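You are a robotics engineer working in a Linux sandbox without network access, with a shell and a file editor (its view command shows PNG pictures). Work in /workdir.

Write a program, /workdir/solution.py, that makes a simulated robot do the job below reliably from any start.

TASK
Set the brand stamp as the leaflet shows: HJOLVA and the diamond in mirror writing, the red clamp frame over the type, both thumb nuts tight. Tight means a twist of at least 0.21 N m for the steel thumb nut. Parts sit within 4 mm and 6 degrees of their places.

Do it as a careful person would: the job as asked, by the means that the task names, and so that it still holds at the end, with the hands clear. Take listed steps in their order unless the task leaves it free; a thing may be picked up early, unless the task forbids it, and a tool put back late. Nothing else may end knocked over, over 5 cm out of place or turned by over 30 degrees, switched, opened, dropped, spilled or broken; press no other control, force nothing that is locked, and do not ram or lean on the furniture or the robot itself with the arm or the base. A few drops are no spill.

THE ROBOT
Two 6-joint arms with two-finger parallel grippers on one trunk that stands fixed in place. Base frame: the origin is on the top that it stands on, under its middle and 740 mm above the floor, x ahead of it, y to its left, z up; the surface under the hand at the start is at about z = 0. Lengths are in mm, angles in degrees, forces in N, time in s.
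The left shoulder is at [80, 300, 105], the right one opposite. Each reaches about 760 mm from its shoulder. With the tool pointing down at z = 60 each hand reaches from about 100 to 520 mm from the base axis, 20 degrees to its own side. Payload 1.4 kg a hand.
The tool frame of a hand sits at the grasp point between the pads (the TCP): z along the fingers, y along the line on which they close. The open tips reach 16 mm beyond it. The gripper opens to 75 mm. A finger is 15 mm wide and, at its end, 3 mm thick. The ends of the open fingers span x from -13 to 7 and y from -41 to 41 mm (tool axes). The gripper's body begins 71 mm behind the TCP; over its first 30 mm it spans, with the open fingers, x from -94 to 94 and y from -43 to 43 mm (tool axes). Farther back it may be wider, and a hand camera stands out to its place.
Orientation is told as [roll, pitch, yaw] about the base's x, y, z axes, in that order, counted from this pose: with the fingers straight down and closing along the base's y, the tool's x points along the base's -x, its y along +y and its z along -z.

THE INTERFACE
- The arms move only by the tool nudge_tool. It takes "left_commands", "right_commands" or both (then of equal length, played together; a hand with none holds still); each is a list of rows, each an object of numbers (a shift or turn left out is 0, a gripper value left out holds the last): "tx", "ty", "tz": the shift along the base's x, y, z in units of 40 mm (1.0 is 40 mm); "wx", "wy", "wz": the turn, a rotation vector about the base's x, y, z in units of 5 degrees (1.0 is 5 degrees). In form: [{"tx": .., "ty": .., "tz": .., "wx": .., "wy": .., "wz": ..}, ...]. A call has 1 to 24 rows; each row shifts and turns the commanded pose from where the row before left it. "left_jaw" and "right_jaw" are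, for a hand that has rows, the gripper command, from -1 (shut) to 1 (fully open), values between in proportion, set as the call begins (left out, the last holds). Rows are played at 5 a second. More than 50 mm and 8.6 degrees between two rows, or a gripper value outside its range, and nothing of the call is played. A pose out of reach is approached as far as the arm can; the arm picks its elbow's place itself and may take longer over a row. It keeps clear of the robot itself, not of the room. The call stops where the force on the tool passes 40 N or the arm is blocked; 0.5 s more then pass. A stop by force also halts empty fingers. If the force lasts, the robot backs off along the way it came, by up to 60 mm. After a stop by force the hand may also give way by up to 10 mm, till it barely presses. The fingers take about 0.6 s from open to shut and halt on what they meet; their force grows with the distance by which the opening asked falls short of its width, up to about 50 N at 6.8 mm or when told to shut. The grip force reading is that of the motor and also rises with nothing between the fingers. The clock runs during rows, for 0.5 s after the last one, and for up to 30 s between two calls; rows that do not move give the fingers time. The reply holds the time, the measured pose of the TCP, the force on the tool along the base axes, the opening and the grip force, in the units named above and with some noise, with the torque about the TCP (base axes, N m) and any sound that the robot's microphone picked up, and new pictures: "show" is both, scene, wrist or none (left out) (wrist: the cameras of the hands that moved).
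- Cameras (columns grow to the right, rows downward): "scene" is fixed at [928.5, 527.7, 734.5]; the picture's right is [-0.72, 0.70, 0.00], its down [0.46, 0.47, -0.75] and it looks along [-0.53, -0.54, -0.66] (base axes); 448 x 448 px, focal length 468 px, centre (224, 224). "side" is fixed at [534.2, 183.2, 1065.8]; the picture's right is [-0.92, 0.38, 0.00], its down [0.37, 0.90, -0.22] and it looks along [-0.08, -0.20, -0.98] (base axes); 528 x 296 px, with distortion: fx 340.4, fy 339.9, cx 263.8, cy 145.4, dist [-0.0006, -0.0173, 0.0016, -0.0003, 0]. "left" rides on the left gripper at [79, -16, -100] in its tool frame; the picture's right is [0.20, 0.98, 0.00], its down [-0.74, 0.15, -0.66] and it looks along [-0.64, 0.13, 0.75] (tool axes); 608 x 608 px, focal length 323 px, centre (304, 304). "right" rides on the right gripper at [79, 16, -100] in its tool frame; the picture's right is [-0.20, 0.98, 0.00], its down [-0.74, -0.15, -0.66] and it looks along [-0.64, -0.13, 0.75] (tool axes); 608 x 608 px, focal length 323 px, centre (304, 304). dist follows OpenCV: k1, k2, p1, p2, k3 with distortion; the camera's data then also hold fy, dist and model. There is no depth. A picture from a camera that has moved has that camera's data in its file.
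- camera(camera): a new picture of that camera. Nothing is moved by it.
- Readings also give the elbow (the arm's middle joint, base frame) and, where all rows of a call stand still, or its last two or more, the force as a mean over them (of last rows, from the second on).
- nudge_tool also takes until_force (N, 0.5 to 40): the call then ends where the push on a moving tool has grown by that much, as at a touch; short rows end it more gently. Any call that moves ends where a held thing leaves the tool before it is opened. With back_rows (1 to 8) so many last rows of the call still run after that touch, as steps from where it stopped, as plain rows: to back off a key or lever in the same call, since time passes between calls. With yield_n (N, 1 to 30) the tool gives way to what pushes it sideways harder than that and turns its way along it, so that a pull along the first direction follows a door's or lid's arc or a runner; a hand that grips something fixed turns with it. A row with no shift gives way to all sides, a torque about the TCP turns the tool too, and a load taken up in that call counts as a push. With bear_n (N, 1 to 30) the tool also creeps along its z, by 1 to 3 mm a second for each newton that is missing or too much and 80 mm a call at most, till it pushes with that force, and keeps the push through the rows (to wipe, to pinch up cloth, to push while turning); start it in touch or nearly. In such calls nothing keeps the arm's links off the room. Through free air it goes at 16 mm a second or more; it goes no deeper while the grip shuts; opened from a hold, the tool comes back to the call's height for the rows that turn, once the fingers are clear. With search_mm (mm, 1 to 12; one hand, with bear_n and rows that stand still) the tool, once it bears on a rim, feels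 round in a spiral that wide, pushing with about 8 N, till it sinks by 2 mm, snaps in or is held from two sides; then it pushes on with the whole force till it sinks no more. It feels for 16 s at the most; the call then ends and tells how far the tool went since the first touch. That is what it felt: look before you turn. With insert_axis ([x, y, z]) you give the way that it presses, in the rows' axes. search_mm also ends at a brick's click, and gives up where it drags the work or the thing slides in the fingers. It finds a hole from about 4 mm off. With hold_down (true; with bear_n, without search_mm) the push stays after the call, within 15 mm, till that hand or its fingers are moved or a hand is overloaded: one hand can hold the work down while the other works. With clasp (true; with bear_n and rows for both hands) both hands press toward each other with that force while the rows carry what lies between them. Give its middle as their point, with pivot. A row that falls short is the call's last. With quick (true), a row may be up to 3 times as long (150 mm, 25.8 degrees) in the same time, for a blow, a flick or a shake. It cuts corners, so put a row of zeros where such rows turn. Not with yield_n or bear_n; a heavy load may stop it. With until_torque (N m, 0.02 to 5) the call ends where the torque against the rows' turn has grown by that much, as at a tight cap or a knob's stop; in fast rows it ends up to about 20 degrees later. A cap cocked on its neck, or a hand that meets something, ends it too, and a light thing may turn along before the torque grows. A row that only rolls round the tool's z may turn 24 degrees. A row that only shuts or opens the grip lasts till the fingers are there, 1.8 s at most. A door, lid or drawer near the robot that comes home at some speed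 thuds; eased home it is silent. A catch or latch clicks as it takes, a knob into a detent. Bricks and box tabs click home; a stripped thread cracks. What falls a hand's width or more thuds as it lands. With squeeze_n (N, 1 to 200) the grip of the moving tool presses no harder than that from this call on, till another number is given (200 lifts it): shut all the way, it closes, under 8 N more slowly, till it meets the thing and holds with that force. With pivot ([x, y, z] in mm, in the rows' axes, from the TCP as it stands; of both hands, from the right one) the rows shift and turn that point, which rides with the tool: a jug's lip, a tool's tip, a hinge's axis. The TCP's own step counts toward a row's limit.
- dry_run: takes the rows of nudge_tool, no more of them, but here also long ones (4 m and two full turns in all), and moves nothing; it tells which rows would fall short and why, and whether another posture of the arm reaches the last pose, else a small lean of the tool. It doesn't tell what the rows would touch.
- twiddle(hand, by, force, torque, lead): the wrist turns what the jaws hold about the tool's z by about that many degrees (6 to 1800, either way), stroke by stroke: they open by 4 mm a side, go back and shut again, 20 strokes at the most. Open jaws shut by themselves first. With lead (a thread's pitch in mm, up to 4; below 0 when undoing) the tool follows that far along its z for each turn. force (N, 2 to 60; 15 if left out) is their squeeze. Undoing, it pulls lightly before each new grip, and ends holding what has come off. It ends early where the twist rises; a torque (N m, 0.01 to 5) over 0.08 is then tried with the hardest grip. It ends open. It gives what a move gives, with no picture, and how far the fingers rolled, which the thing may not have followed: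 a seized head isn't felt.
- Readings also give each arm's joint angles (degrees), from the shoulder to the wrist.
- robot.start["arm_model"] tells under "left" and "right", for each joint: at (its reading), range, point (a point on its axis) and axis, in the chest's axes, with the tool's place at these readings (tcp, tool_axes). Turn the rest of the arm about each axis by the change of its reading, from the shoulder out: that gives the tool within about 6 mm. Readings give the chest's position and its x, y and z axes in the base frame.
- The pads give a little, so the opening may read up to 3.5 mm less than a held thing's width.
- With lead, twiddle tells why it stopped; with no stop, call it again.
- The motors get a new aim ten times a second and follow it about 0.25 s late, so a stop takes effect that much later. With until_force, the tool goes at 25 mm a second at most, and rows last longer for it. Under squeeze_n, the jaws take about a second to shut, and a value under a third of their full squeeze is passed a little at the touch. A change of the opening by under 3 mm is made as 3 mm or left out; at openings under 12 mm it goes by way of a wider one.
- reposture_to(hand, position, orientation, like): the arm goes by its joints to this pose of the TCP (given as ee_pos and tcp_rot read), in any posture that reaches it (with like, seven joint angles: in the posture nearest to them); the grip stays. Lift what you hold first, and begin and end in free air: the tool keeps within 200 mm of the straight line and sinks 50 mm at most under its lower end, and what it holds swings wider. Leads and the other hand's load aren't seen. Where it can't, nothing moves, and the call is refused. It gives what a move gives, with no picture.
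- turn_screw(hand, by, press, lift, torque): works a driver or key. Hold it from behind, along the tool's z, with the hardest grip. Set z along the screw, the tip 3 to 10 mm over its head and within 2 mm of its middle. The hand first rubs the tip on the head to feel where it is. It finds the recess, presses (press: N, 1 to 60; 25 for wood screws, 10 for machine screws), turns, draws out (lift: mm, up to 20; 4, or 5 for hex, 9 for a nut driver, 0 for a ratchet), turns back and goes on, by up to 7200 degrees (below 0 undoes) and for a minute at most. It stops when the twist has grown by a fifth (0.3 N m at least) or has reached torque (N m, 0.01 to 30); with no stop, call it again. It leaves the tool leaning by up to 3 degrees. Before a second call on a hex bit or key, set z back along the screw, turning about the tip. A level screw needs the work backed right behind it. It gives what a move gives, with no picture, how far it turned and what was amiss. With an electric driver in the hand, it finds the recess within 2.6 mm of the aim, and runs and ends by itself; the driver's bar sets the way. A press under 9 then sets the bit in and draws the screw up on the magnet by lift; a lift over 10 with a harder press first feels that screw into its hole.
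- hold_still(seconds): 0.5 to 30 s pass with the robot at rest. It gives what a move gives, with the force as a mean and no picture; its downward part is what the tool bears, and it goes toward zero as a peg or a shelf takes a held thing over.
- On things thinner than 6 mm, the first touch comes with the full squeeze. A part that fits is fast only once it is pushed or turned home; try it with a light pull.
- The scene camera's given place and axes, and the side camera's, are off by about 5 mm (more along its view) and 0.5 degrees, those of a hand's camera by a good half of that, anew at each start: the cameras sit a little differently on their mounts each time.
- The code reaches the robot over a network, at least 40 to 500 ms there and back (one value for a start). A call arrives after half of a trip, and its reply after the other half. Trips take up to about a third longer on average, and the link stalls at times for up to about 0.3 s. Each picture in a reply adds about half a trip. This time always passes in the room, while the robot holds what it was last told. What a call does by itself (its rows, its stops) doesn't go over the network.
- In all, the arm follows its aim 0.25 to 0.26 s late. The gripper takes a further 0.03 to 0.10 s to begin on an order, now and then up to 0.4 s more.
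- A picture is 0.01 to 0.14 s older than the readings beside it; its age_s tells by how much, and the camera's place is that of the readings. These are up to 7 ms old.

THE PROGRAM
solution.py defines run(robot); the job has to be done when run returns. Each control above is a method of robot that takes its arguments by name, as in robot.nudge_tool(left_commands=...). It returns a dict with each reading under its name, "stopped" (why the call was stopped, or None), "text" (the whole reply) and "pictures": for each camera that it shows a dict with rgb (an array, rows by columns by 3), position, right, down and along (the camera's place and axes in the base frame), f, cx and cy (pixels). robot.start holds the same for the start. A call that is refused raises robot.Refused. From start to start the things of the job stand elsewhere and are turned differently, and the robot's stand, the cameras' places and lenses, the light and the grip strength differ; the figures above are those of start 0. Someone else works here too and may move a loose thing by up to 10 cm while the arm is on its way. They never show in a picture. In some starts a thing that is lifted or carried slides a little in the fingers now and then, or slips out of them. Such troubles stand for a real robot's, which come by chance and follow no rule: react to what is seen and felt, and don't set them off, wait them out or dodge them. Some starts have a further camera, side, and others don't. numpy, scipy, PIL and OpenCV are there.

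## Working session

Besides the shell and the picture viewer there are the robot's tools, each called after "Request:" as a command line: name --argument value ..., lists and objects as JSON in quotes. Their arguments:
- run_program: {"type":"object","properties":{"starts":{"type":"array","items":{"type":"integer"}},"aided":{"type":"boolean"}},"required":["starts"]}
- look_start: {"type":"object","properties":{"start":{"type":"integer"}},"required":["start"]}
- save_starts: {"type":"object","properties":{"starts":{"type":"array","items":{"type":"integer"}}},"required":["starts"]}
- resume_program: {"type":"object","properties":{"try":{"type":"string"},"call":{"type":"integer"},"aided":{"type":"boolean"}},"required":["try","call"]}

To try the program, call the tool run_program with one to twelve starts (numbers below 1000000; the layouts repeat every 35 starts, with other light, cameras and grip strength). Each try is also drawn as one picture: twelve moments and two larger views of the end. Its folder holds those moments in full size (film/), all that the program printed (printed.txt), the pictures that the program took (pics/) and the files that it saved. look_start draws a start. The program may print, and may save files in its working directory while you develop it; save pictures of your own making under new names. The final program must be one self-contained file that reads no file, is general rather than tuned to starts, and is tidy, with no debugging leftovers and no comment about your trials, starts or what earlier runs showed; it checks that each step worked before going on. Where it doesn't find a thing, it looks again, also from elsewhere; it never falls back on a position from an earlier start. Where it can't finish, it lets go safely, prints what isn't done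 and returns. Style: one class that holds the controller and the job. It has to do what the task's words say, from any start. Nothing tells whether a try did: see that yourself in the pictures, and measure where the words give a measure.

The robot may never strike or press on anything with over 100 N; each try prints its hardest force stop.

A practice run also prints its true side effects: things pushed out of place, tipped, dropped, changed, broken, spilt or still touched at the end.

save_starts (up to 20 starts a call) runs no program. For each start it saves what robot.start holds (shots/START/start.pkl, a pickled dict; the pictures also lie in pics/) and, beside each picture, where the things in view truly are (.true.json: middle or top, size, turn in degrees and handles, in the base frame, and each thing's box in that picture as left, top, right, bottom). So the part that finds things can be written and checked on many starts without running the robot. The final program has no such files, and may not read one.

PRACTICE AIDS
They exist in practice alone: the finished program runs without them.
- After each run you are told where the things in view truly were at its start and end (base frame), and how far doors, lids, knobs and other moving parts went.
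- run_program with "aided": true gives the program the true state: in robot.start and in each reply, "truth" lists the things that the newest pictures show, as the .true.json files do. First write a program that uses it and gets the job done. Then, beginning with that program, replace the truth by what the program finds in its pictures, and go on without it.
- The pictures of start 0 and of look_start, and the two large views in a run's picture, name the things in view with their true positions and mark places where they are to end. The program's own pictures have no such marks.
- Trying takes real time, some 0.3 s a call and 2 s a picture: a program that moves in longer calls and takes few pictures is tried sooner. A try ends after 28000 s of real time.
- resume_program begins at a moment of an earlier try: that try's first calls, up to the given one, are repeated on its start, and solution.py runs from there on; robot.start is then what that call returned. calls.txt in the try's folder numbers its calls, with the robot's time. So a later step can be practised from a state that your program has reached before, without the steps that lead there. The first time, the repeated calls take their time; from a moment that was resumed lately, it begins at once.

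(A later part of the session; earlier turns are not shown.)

```bash
cd /workdir && cat src/c_shapes.py src/d_find.py
```

```text
# ---------------------------------------------------------------- the parts
TABLE, DARK, YELLOW, BRASS, RED, STEEL, INK = range(7)
COLOUR = np.array([[140, 140, 140], [42, 46, 58], [191, 161, 45], [160, 135, 75],
                   [130, 12, 10], [100, 105, 125], [23, 22, 45]], float)
WIDTH = {"diamond": 18, "A": 29, "V": 26, "L": 22, "O": 28, "J": 20, "H": 25}      # in the leaflet's order
EITHER_WAY_ROUND = "diamond", "O", "H", "frame"
NUTS = "nut 1", "nut 2"
FOOT, FACE, GLYPH_TOP = 17, 34.5, 36                     # a type: half its foot's length, and its heights
WAIST, BACK_TILT = 21, 98.8                              # where it is held, and its tilt when it lies on its back
POCKET_END, POCKET_SIDE, FLOOR, RIM = 85.3, 17.3, 10, 18
STUD, STUD_TOP, THREAD_START, NUT_HOME, PITCH = 120, 39, 34.5, 27, 1.25

Shape = namedtuple("Shape", "boxes cylinders ink lines middle half")


def arc(x, y, a, b, start, end, count):
    return [(x + a * np.cos(t), y + b * np.sin(t)) for t in np.radians(np.linspace(start, end, count))]


def mirrored(half):
    return half + [(-x, y) for x, y in half[::-1] if x]


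def shape_of(boxes=(), cylinders=(), glyph=()):
    """A part made of boxes (x0, x1, y0, y1, z0, z1, material), upright cylinders and a raised glyph."""
    lines, ink = [], None
    for x0, x1, y0, y1, z0, z1, _ in boxes:
        lines += [[(x0, y, z), (x1, y, z)] for y in (y0, y1) for z in (z0, z1)]
        lines += [[(x, y0, z), (x, y1, z)] for x in (x0, x1) for z in (z0, z1)]
        lines += [[(x, y, z0), (x, y, z1)] for x in (x0, x1) for y in (y0, y1)]
    for x, y, r, z0, z1, _ in cylinders:
        ring = arc(x, y, r, r, 0, 360, 17 if r < 8 else 41)
        lines += [[(*a, z), (*b, z)] for a, b in zip(ring, ring[1:]) for z in ([z1] if z1 - z0 < 1 else [z0, z1])]
    if glyph:
        lines += [[(*a, z), (*b, z)] for loop in glyph for a, b in zip(loop, loop[1:] + loop[:1]) for z in (FACE, GLYPH_TOP)]
        ink = np.zeros((641, 641), np.uint8)
        cv2.fillPoly(ink, [np.round(np.array(loop) * 320 + 5120).astype(np.int32) for loop in glyph], 1, shift=4)
    lines = np.array(lines, float)
    low, high = lines.min((0, 1)), lines.max((0, 1))
    return Shape(np.array(boxes, float), np.array(cylinders, float), ink, lines, (low + high) / 2, (high - low) / 2)


GLYPH = {
    "diamond": [mirrored([(0, 9.7), (7.1, 0), (0, -9.7)])],
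    "A": [mirrored([(3.4, 10.7), (12.8, -10.7), (6.6, -10.7), (4.9, -7)]), mirrored([(0, 4.4), (3.1, -2.8)])],
    "V": [mirrored([(0, -3.9), (5.3, 10.65), (11.2, 10.65), (3.2, -10.65)])],
    "L": [[(3.2, 10.6), (9.1, 10.6), (9.1, -10.6), (-9.1, -10.6), (-9.1, -6.2), (3.2, -6.2)]],
    "O": [arc(0, 0, 12.25, 10.7, 0, 342, 20), arc(0, 0, 6.1, 6.5, 0, 336, 15)],
    "J": [[(-2.1, 10.55), (-8.3, 10.55)] + arc(-.15, -4.35, 8.15, 6.45, 180, 360, 9) + arc(.1, -4.35, 2.15, 1.9, 360, 180, 5)],
    "H": [mirrored([(4.9, 2.35), (4.9, 10.7), (10.75, 10.7), (10.75, -10.7), (4.9, -10.7), (4.9, -2.35)])],
}
SHAPE = {name: shape_of([(.1 - w / 2, w / 2 - .1, -FOOT, FOOT, 0, 7.8, BRASS), (.1 - w / 2, w / 2 - .1, -12.87, 12.87, 7.8, FACE, BRASS)],
                        glyph=[[(.99 * x, .99 * y) for x, y in loop] for loop in GLYPH[name]]) for name, w in WIDTH.items()}
SHAPE["chase"] = shape_of(
    [(-142, 142, POCKET_SIDE, 37.5, 0, RIM, DARK), (-142, 142, -37.5, -POCKET_SIDE, 0, RIM, DARK),
     (-142, -POCKET_END, -POCKET_SIDE, POCKET_SIDE, 0, RIM, DARK), (POCKET_END, 142, -POCKET_SIDE, POCKET_SIDE, 0, RIM, DARK),
     (-POCKET_END, POCKET_END, -POCKET_SIDE, POCKET_SIDE, 0, FLOOR, DARK), (-110.3, 110.3, -38.5, -30.6, 4.8, 18.3, YELLOW)],
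    [(x, 0, 3.9, RIM, STUD_TOP - .4, STEEL) for x in (-STUD, STUD)])
SHAPE["frame"] = shape_of(
    [(-136, 136, 13.6, 27, 0, 9, RED), (-136, 136, -27, -13.6, 0, 9, RED),
     (-136, -86, -13.6, 13.6, 0, 9, RED), (86, 136, -13.6, 13.6, 0, 9, RED)],
    [(x, 0, 4.6, 9, 9.02, DARK) for x in (-STUD, STUD)])
SHAPE.update(dict.fromkeys(NUTS, shape_of(cylinders=[(0, 0, 14, 0, 12, STEEL), (0, 0, 4.4, 12, 12.02, INK)])))


def corners_of(name):
    return np.array([grid(box[0:2], box[2:4], box[4:6]) for box in SHAPE[name].boxes])


def lying(name, rotations):
    """The poses of a type that touches the table, turned so, with its waist over the origin."""
    poses = rotations @ shift(z=-WAIST)
    return shift(z=-app(poses, corners_of(name).reshape(-1, 3))[..., 2].min(-1)) @ poses


def hit(shape, eye, rays):
    """Depth, material and face where each ray first meets a shape."""
    rays = np.where(np.abs(rays) < 1e-9, 1e-9, rays)
    hits = []
    for box in shape.boxes:
        a, b = (box[0:6:2] - eye) / rays, (box[1:6:2] - eye) / rays
        enter = np.minimum(a, b)
        hits.append((enter.max(1), enter.max(1) < np.maximum(a, b).min(1), box[6], enter.argmax(1)))
    for x, y, r, z0, z1, material in shape.cylinders:
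        off = eye[:2] - [x, y]
        a, b = (rays[:, :2] ** 2).sum(1), rays[:, :2] @ off
        root = np.sqrt(np.maximum(b * b - a * (off @ off - r * r), 0))
        caps = (np.array([[z0], [z1]]) - eye[2]) / rays[:, 2]
        t = np.maximum((-b - root) / a, caps.min(0))
        hits.append((t, t < np.minimum((root - b) / a, caps.max(0)), material, np.where(t > caps.min(0), 3, 2)))
    for z in () if shape.ink is None else (FACE + .01, GLYPH_TOP):
        t = (z - eye[2]) / rays[:, 2]
        x, y = np.clip(np.round((eye[:2] + t[:, None] * rays[:, :2]) * 20 + 320), 0, 640).astype(int).T
        hits.append((t, shape.ink[y, x] > 0, INK, np.full(len(rays), 2)))
    depth = np.array([np.where(met & (t > 0), t, np.inf) for t, met, _, _ in hits])
    first, every = depth.argmin(0), np.arange(len(rays))
    return depth[first, every], np.array([h[2] for h in hits], int)[first], np.array([h[3] for h in hits])[first, every]


def edge_points(shape, eye, step):
    """Points and directions along all edges, spaced by the angle `step` as seen from `eye`."""
    lines = [shape.lines]
    for x, y, r, z0, z1, _ in shape.cylinders:
        toward = np.arctan2(eye[1] - y, eye[0] - x)
        spread = np.arccos(r / max(r, np.hypot(eye[1] - y, eye[0] - x)))
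        lines += [[[(x + r * np.cos(a), y + r * np.sin(a), z) for z in (z0, z1)]]
                  for a in (toward - spread, toward + spread) if z1 - z0 >= 1]
    lines = np.concatenate(lines)
    along = lines[:, 1] - lines[:, 0]
    count = np.clip(norm(along) / (step * norm(lines.mean(1) - eye)), 1, 70).astype(int)
    i = np.repeat(np.arange(len(lines)), count)
    t = (np.arange(len(i)) - (np.cumsum(count) - count)[i] + .5) / count[i]
    return lines[i, 0] + t[:, None] * along[i], unit(along)[i]


# ---------------------------------------------------------------- fitting a part's edges to a wrist picture
FOCAL, CENTRE, SIZE = 322.7, 303.5, 608
View = namedtuple("View", "side joints image free")
Fit = namedtuple("Fit", "pose info quality count")


def contrast_table():
    """For each pair of materials, the colour direction in which their common edge shows."""
    step = COLOUR[None] - COLOUR[:, None]
    for m in (YELLOW, BRASS, RED):
        step[TABLE, m] -= step[TABLE, m].mean()
        step[m, TABLE] = -step[TABLE, m]
    return unit(step)


CONTRAST = contrast_table()
TINT_BOOST = np.float32(2.4 * np.eye(3) - .63)           # weighs tint more than brightness


def project(points):
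    return points[..., :2] / np.maximum(points[..., 2:], 1e-3) * FOCAL + CENTRE


def rays_of(pixels):
    return np.concatenate([(pixels - CENTRE) / FOCAL, np.ones_like(pixels[..., :1], float)], -1)


def lookup(image, pixels):
    """The picture's values at a table of pixel positions; zero outside it."""
    return cv2.remap(image, np.clip(pixels, -9, 2 * SIZE).astype(np.float32), None, cv2.INTER_LINEAR)


def inside(mask, pixels):
    x, y = np.moveaxis(np.clip(np.round(pixels), 0, SIZE - 1).astype(int), -1, 0)
    return mask[y, x] * (np.abs(pixels - CENTRE) < CENTRE - 4).all(-1)


def cast(scene, pixels):
    """What each pixel would show of a scene of (shape, pose in the camera) pairs."""
    rays = rays_of(pixels)
    depth, material, face = np.full(len(rays), 1e5), np.full(len(rays), TABLE), np.full(len(rays), -1)
    for shape, pose in scene:
        near = np.nonzero(norm(np.cross(rays, app(pose, shape.middle))) < norm(shape.half) * norm(rays))[0]
        if len(near):
            back = inv(pose)
            t, m, f = hit(shape, back[:3, 3], rays[near] @ back[:3, :3].T)
            first = t < depth[near]
            depth[near[first]], material[near[first]], face[near[first]] = t[first], m[first], f[first]
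    return depth, material, face


def visible_edges(view, shape, pose, others):
    """Edge points in view: their places on the part, normals in the picture and materials on both sides."""
    points, along = edge_points(shape, inv(pose)[:3, 3], 4 / FOCAL)
    seen = app(pose, points)
    pixels = project(seen)
    tangent = project(app(pose, points + .1 * along)) - pixels
    ok = (seen[:, 2] > 25) & inside(view.free, pixels) & (norm(tangent) * seen[:, 2] > .02 * FOCAL)
    points, seen, pixels, normal = points[ok], seen[ok], pixels[ok], unit(tangent[ok])[:, ::-1] * [-1, 1]
    probes = np.vstack([pixels + k * normal for k in (-2.5, -.3, .3, 2.5)])
    z, m, f = (a.reshape(4, -1) for a in cast([(shape, pose), *others], probes))
    ok = (np.abs(np.minimum(z[1], z[2]) - seen[:, 2]) < 1.5) & (m[0] == m[1]) & (m[2] == m[3])
    ok &= (m[1] != m[2]) | ((f[0] == f[1]) & (f[2] == f[3]) & ((f[1] != f[2]) | (np.abs(z[1] - z[2]) > 3)))
    return points[ok], normal[ok], m[1][ok], m[2][ok]


def edge_profiles(image, pixels, normal, a, b, reach):
    """How strongly the expected edge shows at each offset across it. Soft edges, as of shadows, count little."""
    offsets = np.arange(-reach - 3, reach + 3.01, .5)
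    line = np.clip(pixels[:, None] + offsets[:, None] * normal[:, None], 1.5, SIZE - 2.5)
    colours = sum(lookup(image, line + k * normal[:, None, ::-1] * [1, -1]) for k in (-1.3, 0, 1.3)) / 3
    slope = colours[:, 4:] - colours[:, :-4]
    brass = ((a == BRASS) | (b == BRASS))[:, None]
    slope = slope[:, 4:-4] - (slope[:, :-8] + slope[:, 8:]) * np.where(brass, 0, .36)[..., None]
    shade = np.where(brass, np.clip(260 / (colours[:, :-12] + colours[:, 12:] + 1).mean(-1), 1, 3), 1)
    signed = np.maximum((slope * CONTRAST[a, b][:, None]).sum(-1), .3 * norm(slope) * brass) * shade
    either_way = ((a == STEEL) | (b == STEEL) | (np.minimum(a, b) == TABLE) & (a + b == DARK))[:, None]
    return offsets[6:-6], np.where(either_way, norm(slope @ TINT_BOOST), np.where((a == b)[:, None], norm(slope), signed))


def nearest_peaks(offsets, profile, expected, width):
    peak = np.zeros_like(profile)
    peak[:, 1:-1] = profile[:, 1:-1] * ((profile[:, 1:-1] >= profile[:, :-2]) & (profile[:, 1:-1] > profile[:, 2:]))
    j = np.clip((peak * np.exp(-.5 * ((offsets - expected[:, None]) / width) ** 2)).argmax(1), 1, len(offsets) - 2)
    i = np.arange(len(j))
    left, top, right = profile[i, j - 1], profile[i, j], profile[i, j + 1]
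    return offsets[j] + np.clip(.25 * (left - right) / np.minimum(left - 2 * top + right, -1e-6), -.5, .5), peak[i, j]


def fit_edges(view, shape, pose, spread, others=(), reaches=(8, 4, 2.5)):
    """Moves a part's pose in the camera, by about `spread` at most, until its edges lie on the picture's."""
    start, prior = pose, np.diag(1 / np.square(spread, dtype=float))
    for reach in reaches:
        points, normal, a, b = visible_edges(view, shape, pose, others)
        trust = np.where((a == b) & (a != STEEL), .2, 1)
        trust *= np.where((points[:, 2] < .1) & (np.minimum(a, b) == TABLE) & np.isin(a + b, (DARK, STEEL, RED)), .15, 1)
        if (trust == 1).sum() < 10:
            return None
        first = project(app(pose, points))
        offsets, profile = edge_profiles(view.image, first, normal, a, b, reach + 1)
        for k in (1, .7, .5, .35):
            seen = app(pose, points)
            now = ((project(seen) - first) * normal).sum(1)
            found, strength = nearest_peaks(offsets, profile, now, reach * k)
            miss = found - now
            weights = trust * strength ** 2 / (strength ** 2 + 200) / (1 + (miss / (.35 * reach * k + .4)) ** 2)
            slope = np.c_[normal, -(normal * seen[:, :2]).sum(1) / seen[:, 2]] * (FOCAL / seen[:, 2:]) @ pose[:3, :3]
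            jacobian = np.c_[slope, np.radians(np.cross(points, slope))]
            info = (jacobian.T * weights) @ jacobian
            pull = jacobian.T @ (weights * miss) - prior @ untwist(inv(start) @ pose)
            pose = pose @ twist(np.linalg.solve(info + prior, pull))
    good = ((np.abs(miss) < 1.3) & (strength > 9))[trust == 1]
    return Fit(pose, info, good.sum() / max(len(good), 1), len(good))


def best_fit(view, shape, poses, spread, others=(), reaches=(8, 5, 3, 2.5)):
    """The best fit from several starting poses, the likeliest first."""
    best = None
    for pose in poses:
        fit = fit_edges(view, shape, pose, spread, others, reaches)
        if fit and (best is None or fit.quality > best.quality + .02):
            best = fit
        if best and best.quality > .95:
            break
    return best


def fit_weight(fit, shape):
    """The matrix that turns a fit's error, as a twist of the part, into standard deviations."""
    eye = inv(fit.pose)[:3, 3] - shape.middle
    pixel = norm(eye) / FOCAL
    spread = .5 * np.linalg.inv(fit.info / (1 + fit.count / 60) + 1e-4 * np.eye(6))
    spread[:3, :3] += np.outer(eye, eye) * (.15 * pixel / min(norm(shape.half), 60)) ** 2
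    spread += np.diag(np.square([.25 + .3 * pixel] * 3 + [.12] * 3))
    return np.linalg.cholesky(np.linalg.inv(spread)).T


# ---------------------------------------------------------------- finding things in a wrist picture
FINGER_OUTLINE = np.array([(7, 0, 16), (-6, 0, 16), (7, 3, 16), (-6, 3, 16), (7, 9, -12), (-30, 9, -12), (8, 25, -58),
                           (8, 1, -58), (-56, 1, -36), (-94, 1, -56), (-94, 25, -58), (8, 16, -36)], float)
PIXELS = grid(*[np.arange(SIZE)] * 2).reshape(SIZE, SIZE, 2)[..., ::-1]
RAYS = rays_of(PIXELS).astype(np.float32)


def disc(radius):
    return cv2.getStructuringElement(cv2.MORPH_ELLIPSE, (2 * radius + 1,) * 2)


def beside_hand(mount, opening):
    """The pixels that the hand does not cover."""
    finger = FINGER_OUTLINE + [0, opening / 2, 0]
    body = grid((-94, 8), (-max(43, opening / 2 + 25), max(43, opening / 2 + 25)), (-62, -95))
    cover = np.zeros((SIZE, SIZE), np.uint8)
    for points in (finger, finger * [1, -1, 1], body):
        cv2.fillConvexPoly(cover, cv2.convexHull(project(app(inv(mount), points)).round().astype(np.int32)), 1)
    return np.maximum.accumulate(cover * (PIXELS[..., 1] > 430), 0) + cv2.dilate(cover, disc(7)) == 0


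def beside_balls(camera, balls):
    centres = app(inv(camera), balls[:, :3])
    edge = np.sqrt(np.maximum(norm(centres) ** 2 - (balls[:, 3] + 10) ** 2, 0))
    cover = (unit(RAYS[2::4, 2::4]) @ centres.T > edge).any(-1)
    return cv2.resize(np.uint8(cover), (SIZE, SIZE), interpolation=cv2.INTER_NEAREST) == 0
< truncated lines 279-298 >
...:8] & (np.abs(spots[..., 0] - 280) < 400) & (np.abs(spots[..., 1]) < 520)
    samples = rgb[4::8, 4::8][table if table.sum() > 150 else free[4::8, 4::8]].astype(float)
    samples = samples[samples.min(1) >= .75 * np.percentile(samples.min(1), 80)]
    return cv2.GaussianBlur(rgb.astype(np.float32), (0, 0), .6) * (COLOUR[TABLE] / (np.median(samples, 0) + 1)).astype(np.float32)


def tints(image):
    """How warm and how red each pixel is, whatever its brightness, and its brightness."""
    r, g, b = np.moveaxis(image, -1, 0)
    return (r - b) / (r + b + 20), (r - g - .6 * np.maximum(g - b, 0)) / (r + g + 20), (r + g + b) / 3


def ramp(x, low, high):
    return np.clip((x - low) / (high - low), 0, 1)


def evidence(image):
    """From 0 to 1, how much each pixel looks like brass or yellow, like the frame and like the chase."""
    warm, red, light = tints(image)
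    red = ramp(red, .12, .22)
    return ramp(warm, .14, .26) * (1 - red), red, np.maximum(ramp(-light, -95, -65), ramp(-warm, .06, .12)) * ramp(-warm, -.1, -.02)


def brassy(image):
    """From 0 to 1, how much each pixel could be brass, also where that is pale with gloss."""
    warm, red, light = tints(image)
    return np.maximum(ramp(warm, .1, .18), ramp(warm, .025, .06) * ramp(light, 150, 165)) * ramp(-red, -.2, -.1)


def from_above(view, camera, layers, z, scale, reach):
    """Layers of the picture redrawn on a level plane round the camera, where they are valid, and the corner's place."""
    corner = camera[:2, 3] - reach
    steps = np.arange(0, 2 * reach, scale)
    seen = app(inv(camera), np.stack(np.broadcast_arrays(corner[0] + steps, corner[1] + steps[:, None], z), -1))
    pixels = project(seen)
    valid = inside(view.free, pixels) & (seen[..., 2] > 25)
    return [lookup(layer, pixels) * valid for layer in layers], valid.astype(np.float32), corner


def peaks(score, least, radius, count):
    y, x = np.nonzero((score >= cv2.dilate(score, disc(radius))) & (score > least))
    return [(x[i], y[i]) for i in np.argsort(-score[y, x])[:count]]


GLYPH_SCALE, GLYPH_HALF, GLYPH_YAWS = 1.25, 15, np.arange(0, 360, 7.5)


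def glyph_templates():
    steps = np.arange(-GLYPH_HALF, GLYPH_HALF + 1) * GLYPH_SCALE
    points = (grid(steps, steps)[:, ::-1] @ turn(2, GLYPH_YAWS)[:, :2, :2]).astype(np.float32)
    masks = np.vstack([(np.abs(points) < [w / 2 - .3, 12.7]).all(-1) for w in WIDTH.values()]).astype(np.float32)
    inks = np.vstack([lookup(cv2.GaussianBlur(SHAPE[name].ink.astype(np.float32), (0, 0), 20), points * 20 + 320) for name in WIDTH])
    return unit((np.average(inks, 1, masks)[:, None] - inks) * masks).astype(np.float32), masks


GLYPH_TEMPLATES, GLYPH_MASKS = glyph_templates()


def find_types(view, camera, z=0):
    """Upright types, told apart by their glyphs: (name, pose) pairs, the best first."""
    image = view.image
    (brass, gold), valid, corner = from_above(view, camera, [evidence(image)[0], image[..., 0] + .5 * image[..., 1] - .8 * image[..., 2]],
                                              z + FACE + .8, GLYPH_SCALE, min(2 * (camera[2, 3] - z - FACE), 400))
    ink = ramp(cv2.morphologyEx(gold, cv2.MORPH_BLACKHAT, disc(7)), 35, 80) * ramp(-gold, -60, -25) * cv2.dilate(brass, disc(14)) * valid
    size, found = 2 * GLYPH_HALF + 1, []
    gold, valid = (np.pad(layer, GLYPH_HALF + 7) for layer in (gold, valid))
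    for x, y in peaks(cv2.GaussianBlur(ink, (0, 0), 5), .06, 9, 14):
        patches, shown = (np.lib.stride_tricks.sliding_window_view(layer[y:y + size + 14, x:x + size + 14], (size, size))
                          .reshape(-1, size * size) for layer in (gold, valid))
        count = GLYPH_MASKS.sum(1)
        spread = patches ** 2 @ GLYPH_MASKS.T - (patches @ GLYPH_MASKS.T) ** 2 / count
        match = patches @ GLYPH_TEMPLATES.T / np.sqrt(np.maximum(spread, 150 * count)) * (shown @ GLYPH_MASKS.T > .97 * count)
        match = match.reshape(15, 15, len(WIDTH), -1)
        dy, dx, kind, yaw = np.unravel_index(match.argmax(), match.shape)
        best, second = np.sort(match.max((0, 1, 3)))[:-3:-1]
        if best > .7 and best - second > .06:
            spot = corner + np.array([x + dx - 7, y + dy - 7]) * GLYPH_SCALE
            found.append((best, list(WIDTH)[kind], shift(z=z) @ planar(*spot, GLYPH_YAWS[yaw])))
    return [entry[1:] for entry in sorted(found, key=lambda entry: -entry[0])]


def brass_blobs(view, scene):
    """Patches of brass that no known part accounts for, as (pixel, map of +1 on the patch, -1 beside it, 0 if in doubt)."""
    warm, _, light = tints(view.image)
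    known = np.zeros((SIZE, SIZE), np.uint8)
    for shape, pose in scene:
        for box in shape.boxes.reshape(-1, 7):
            corners = app(pose, grid(box[0:2], box[2:4], box[4:6]))
            if box[6] in (BRASS, YELLOW) and corners[:, 2].min() > 10:
                cv2.fillConvexPoly(known, cv2.convexHull(project(corners).round().astype(np.int32)), 1)
    counts = view.free & (cv2.dilate(known, disc(5)) == 0)
    brass = brassy(view.image) * counts
    count, labels, stats, middles = cv2.connectedComponentsWithStats(cv2.morphologyEx(np.uint8(brass > .5), cv2.MORPH_OPEN, disc(3)))
    doubt = ~counts | (light < 45) & (warm < 0)
    return [(middles[k], np.float32(np.where(doubt, 0, 2 * brass * cv2.dilate(np.uint8(labels == k), disc(6)) - 1)))
            for k in 1 + np.argsort(-stats[1:, 4])[:6] if stats[k, 4] > 250]


RESTING = (turn(2, np.arange(0, 360, 10))[:, None] @ [np.eye(4), turn(1, 90), turn(0, BACK_TILT), turn(0, 180)]).reshape(-1, 4, 4)
TUMBLED = np.vstack([RESTING, pose_of(Rotation.random(1500, random_state=0).as_matrix(), np.zeros(3))])


def outline_poses(camera, name, pixel, patch, level):
    """Poses of a type, lying anyhow on a level, whose outline covers a patch best; and how well, from 0 to 1."""
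    poses = lying(name, TUMBLED)
    heights = level + app(poses, [(0, 0, WAIST)])[:, 0, 2:]
    poses = shift(*on_plane(camera, pixel[None], heights)[:, :2].T, level) @ poses
    scale = 1.6 * FOCAL / app(inv(camera), poses[0, :3, 3] + [0, 0, WAIST])[2]
    patch = cv2.warpAffine(patch, np.c_[np.eye(2) * scale, pixel - 27.5 * scale], (56, 56), flags=cv2.INTER_LINEAR | cv2.WARP_INVERSE_MAP)
    outlines = np.zeros((len(poses), 46, 46), np.uint8)
    corners = (project(app(inv(camera) @ poses, corners_of(name).reshape(-1, 3))) - pixel) / scale + 22.5
    for outline, boxes in zip(outlines, np.round(16 * corners).astype(np.int32).reshape(-1, 2, 8, 2)):
        for box in boxes:
            cv2.fillConvexPoly(outline, cv2.convexHull(box), 1, shift=4)
    windows = np.lib.stride_tricks.sliding_window_view(patch, (46, 46)).reshape(121, -1)
    score = np.float32(outlines.reshape(len(poses), -1)) @ windows.T / np.maximum(patch, 0).sum()
    best = score.max(1) + .03 * (np.arange(len(poses)) < len(RESTING))
    order = np.argsort(-best)[:7]
    moved = pixel + scale * (np.c_[np.divmod(score[order].argmax(1), 11)][:, ::-1] - 5)
    poses = shift(*(on_plane(camera, moved, heights[order]) - on_plane(camera, pixel[None], heights[order])).T) @ poses[order]
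    return (poses[:, None] @ turn(2, [0, 180])).reshape(-1, 4, 4), best.max()


def bar_template(name, yaw, scale):
    """Where the chase or the frame should and should not show its colours, seen from above."""
    steps = np.arange(-155, 156, scale)
    x, y = np.moveaxis(np.stack(np.meshgrid(steps, steps), -1) @ turn(2, yaw)[:2, :2], -1, 0)
    length, width = SHAPE[name].half[:2]
    body = (np.abs(x) < length) & (np.abs(y) < width)
    ends = ~body & (np.abs(x) < length + 12) & (np.abs(y) < width)
    sides = ~body & (np.abs(x) < length) & (np.abs(y) < width + 8)
    if name == "frame":
        window = (np.abs(x) < 84) & (np.abs(y) < 8)
        return [np.float32(1. * body - 2 * window - 2 * ends - sides)], np.float32(body)
    strip = (np.abs(x) < 110) & (np.abs(y + 35) < 5)
    return [np.float32(1. * (body & ~strip) - ends - .5 * sides), np.float32(4 * strip)], np.float32(body)


def find_bar(view, camera, name, level=0):
    """The pose of the chase or the frame, and the share of it that is in view."""
    brass, red, dark = evidence(view.image)
    scale, z = 2.5, level + (2 * SHAPE[name].half[2] if name == "frame" else RIM)
    layers, valid, corner = from_above(view, camera, [red] if name == "frame" else [dark, brass], z, scale, min(2.2 * camera[2, 3], 560))
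    count, labels, stats, _ = cv2.connectedComponentsWithStats(cv2.dilate(np.uint8(layers[-1] > .5), disc(1)))
    best = 0, None, 0
    for k in 1 + np.argsort(-stats[1:, 2:4].max(1))[:3]:
        spots = np.argwhere(labels == k)[:, ::-1]
        middle, sizes, angle = cv2.minAreaRect(spots.astype(np.float32))
        if max(sizes) * scale < 60:
            continue
        angle += 90 * (sizes[1] > sizes[0])
        around = [cv2.getRectSubPix(np.pad(layer, 130), (241, 241), np.round(middle) + 130) for layer in
                  [valid] + [(2 * layer - 1) * valid for layer in layers]]
        for yaw in angle + np.add.outer([0] if name == "frame" else [0, 180], np.arange(-4, 5, 2)).ravel():
            templates, body = bar_template(name, yaw, scale)
            score = sum(cv2.matchTemplate(a, t, cv2.TM_CCORR) for a, t in zip(around[1:], templates)) / sum(np.abs(t).sum() for t in templates)
            _, top, _, (x, y) = cv2.minMaxLoc(score)
            share = (around[0][y:y + len(body), x:x + len(body)] * body).sum() / body.sum()
            if top > max(best[0], .12, .5 * share):
                place = corner + (np.round(middle) + [x, y] - 120 + len(body) // 2) * scale
                best = top, shift(z=level) @ planar(*place, yaw), share
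    return best[1:]


def find_nuts(view, camera, z=0):
    """Poses of what looks like a disc with a hole, the best first. Steel mirrors the room, so only its edges count."""
    brass, red, _ = evidence(view.image)
    (coloured, *layers), valid, corner = from_above(view, camera, [brass + red, *np.moveaxis(view.image @ TINT_BOOST, -1, 0)],
                                                    z + 12, 1, min(1.8 * camera[2, 3], 400))
    slopes = [cv2.Sobel(layer, -1, 1, 0) + 1j * cv2.Sobel(layer, -1, 0, 1) for layer in layers]
    edges = sum(s * s for s in slopes) / (sum(np.abs(s) ** 2 for s in slopes) + 35 ** 2)
    y, x = np.mgrid[-17:18, -17:18]

    def ring(layer, radius, width, around=1):
        weights = np.exp(-.5 * ((np.hypot(x, y) - radius) / width) ** 2)
        return cv2.filter2D(layer, -1, np.float32(weights * around / weights.sum()))

    def circle(radius, width):
        angle = 2 * np.arctan2(y, x)
        return ring(np.float32(edges.real), radius, width, np.cos(angle)) + ring(np.float32(edges.imag), radius, width, np.sin(angle))

    score = np.minimum(circle(4.4, .8), 1.5 * circle(13.7, 1)) * (ring(valid, 14, 2) > .99) * (ring(coloured, 10, 4) < .25)
    return [shift(*corner + spot, z) for spot in peaks(score, .33, 12, 3)]


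def agreement(view, shape, pose, others=()):
    """How much of a part is in view, and how much of that shows in the part's colours."""
    corners = project(app(pose, shape.middle + shape.half * grid(*[(-1, 1)] * 3)))
    low, high = np.clip(corners.min(0), -SIZE, 2 * SIZE), np.clip(corners.max(0), -SIZE, 2 * SIZE)
    pixels = grid(*np.linspace(low, high, 45).T)
    depth, material, _ = cast([(shape, pose)], pixels)
    part = depth < 1e5
    shown = part & inside(view.free, pixels) & (cast(others, pixels)[0] > depth - 1)
    colours = lookup(view.image, pixels[None])[0]
    brass, red, dark = evidence(colours)
    light = colours.mean(1)
    looks = np.choose(material, [0, dark, brass, brassy(colours), red, 1 - brass - red, ramp(-light, -130, -90)])
    return shown.sum() / max(part.sum(), 1), looks[shown].sum() / max(shown.sum(), 1)


# ---------------------------------------------------------------- finding the leaflet
# The darker panels of its print: from and to along its foot, from and to up its slope, and how dark.
PANELS = [(-195, -3, 274, 292, .35), (-193, -103, 181, 203, .7), (-100, 200, 151, 205, .38), (-196, -106, 48, 76, .55),
          (-96, -5, 49, 72, .35), (6, 96, 63, 86, .75), (106, 196, 57, 80, .75)]


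def leaflet_print(step, blur):
    """Points on the leaflet and their brightness."""
    sheet = np.ones((310, 440), np.float32)
    for x0, x1, s0, s1, dark in PANELS:
        sheet[s0:s1, x0 + 220:x1 + 220] -= dark
    spots = grid(np.arange(-203, 204, step), np.arange(12, 292, step * .7))
    x, s = spots.T
    lean = np.radians(LEAFLET_LEAN)
    return (np.c_[x, s * np.sin(lean) - LEAFLET_FRONT, s * np.cos(lean)],
            lookup(cv2.GaussianBlur(sheet, (0, 0), blur), spots[None] + [220, 0])[0])


def leaflet_match(pictures, places, step, blur):
    """For each place (x, y, yaw), how well the print fits pictures given as (rgb, free, camera, focal length)."""
    points, shade = leaflet_print(step, blur)
    total = np.zeros(len(places))
    for rgb, free, camera, focal in pictures:
        light = np.log(rgb.min(-1) + np.float32(25))
        sigma = min(blur * focal / 600, 6)
        light = np.where(free, cv2.GaussianBlur(light * free, (0, 0), sigma) / (cv2.GaussianBlur(np.float32(free), (0, 0), sigma) + 1e-6), 0)
        for i in range(0, len(places), 2000):
            poses = inv(camera) @ planar(*places[i:i + 2000].T)
            seen = app(poses, points).astype(np.float32)
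            pixels = seen[..., :2] / np.maximum(seen[..., 2:], 1) * focal + (len(light) - 1) / 2
            values = cv2.remap(light, np.clip(pixels, -9, 2 * SIZE), None, cv2.INTER_NEAREST)
            eye = inv(poses)[:, :3, 3] - [0, -LEAFLET_FRONT, 0]
            shown = (values > 0) & (unit(eye) @ [0, -.87, .5] > .1)[:, None]
            count = shown.sum(1) + 1e-6
            a, b = ((v - (v * shown).sum(1, keepdims=True) / count[:, None]) * shown for v in (values, shade))
            match = (a * b).sum(1) / np.sqrt(((a * a).sum(1) + .01 * count) * ((b * b).sum(1) + .002 * count + .05))
            total[i:i + 2000] += count / len(points) * (match * np.abs(match) - .08)
    return total


def find_leaflet(pictures, near=None):
    """The leaflet's place (x, y, yaw) and the weight of the evidence for it."""
    if near is None:
        places = grid(np.arange(250, 781, 22), np.arange(-480, 481, 22), np.arange(-180, 180, 7.5))
        facing = -planar(*places.T)[:, :2, 1]
        places = places[(facing * unit([330, 0] - places[:, :2])).sum(1) > .4]
        starts = places[np.argsort(-leaflet_match(pictures, places, 30, 14))[:30]]
    else:
        starts = np.array([near], float)
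    for scale, keep, step, blur in ((1, 6, 20, 9), (.5, 3, 12, 6), (.25, 1, 10, 4), (.12, 1, 10, 4)):
        places = (starts[:, None] + grid(*[np.arange(-2, 3)] * 3) * [8, 8, 2.5] * scale).reshape(-1, 3)
        score = leaflet_match(pictures, places, step, blur)
        starts = places[np.argsort(-score)[:keep]]
    return starts[0], score.max()
```

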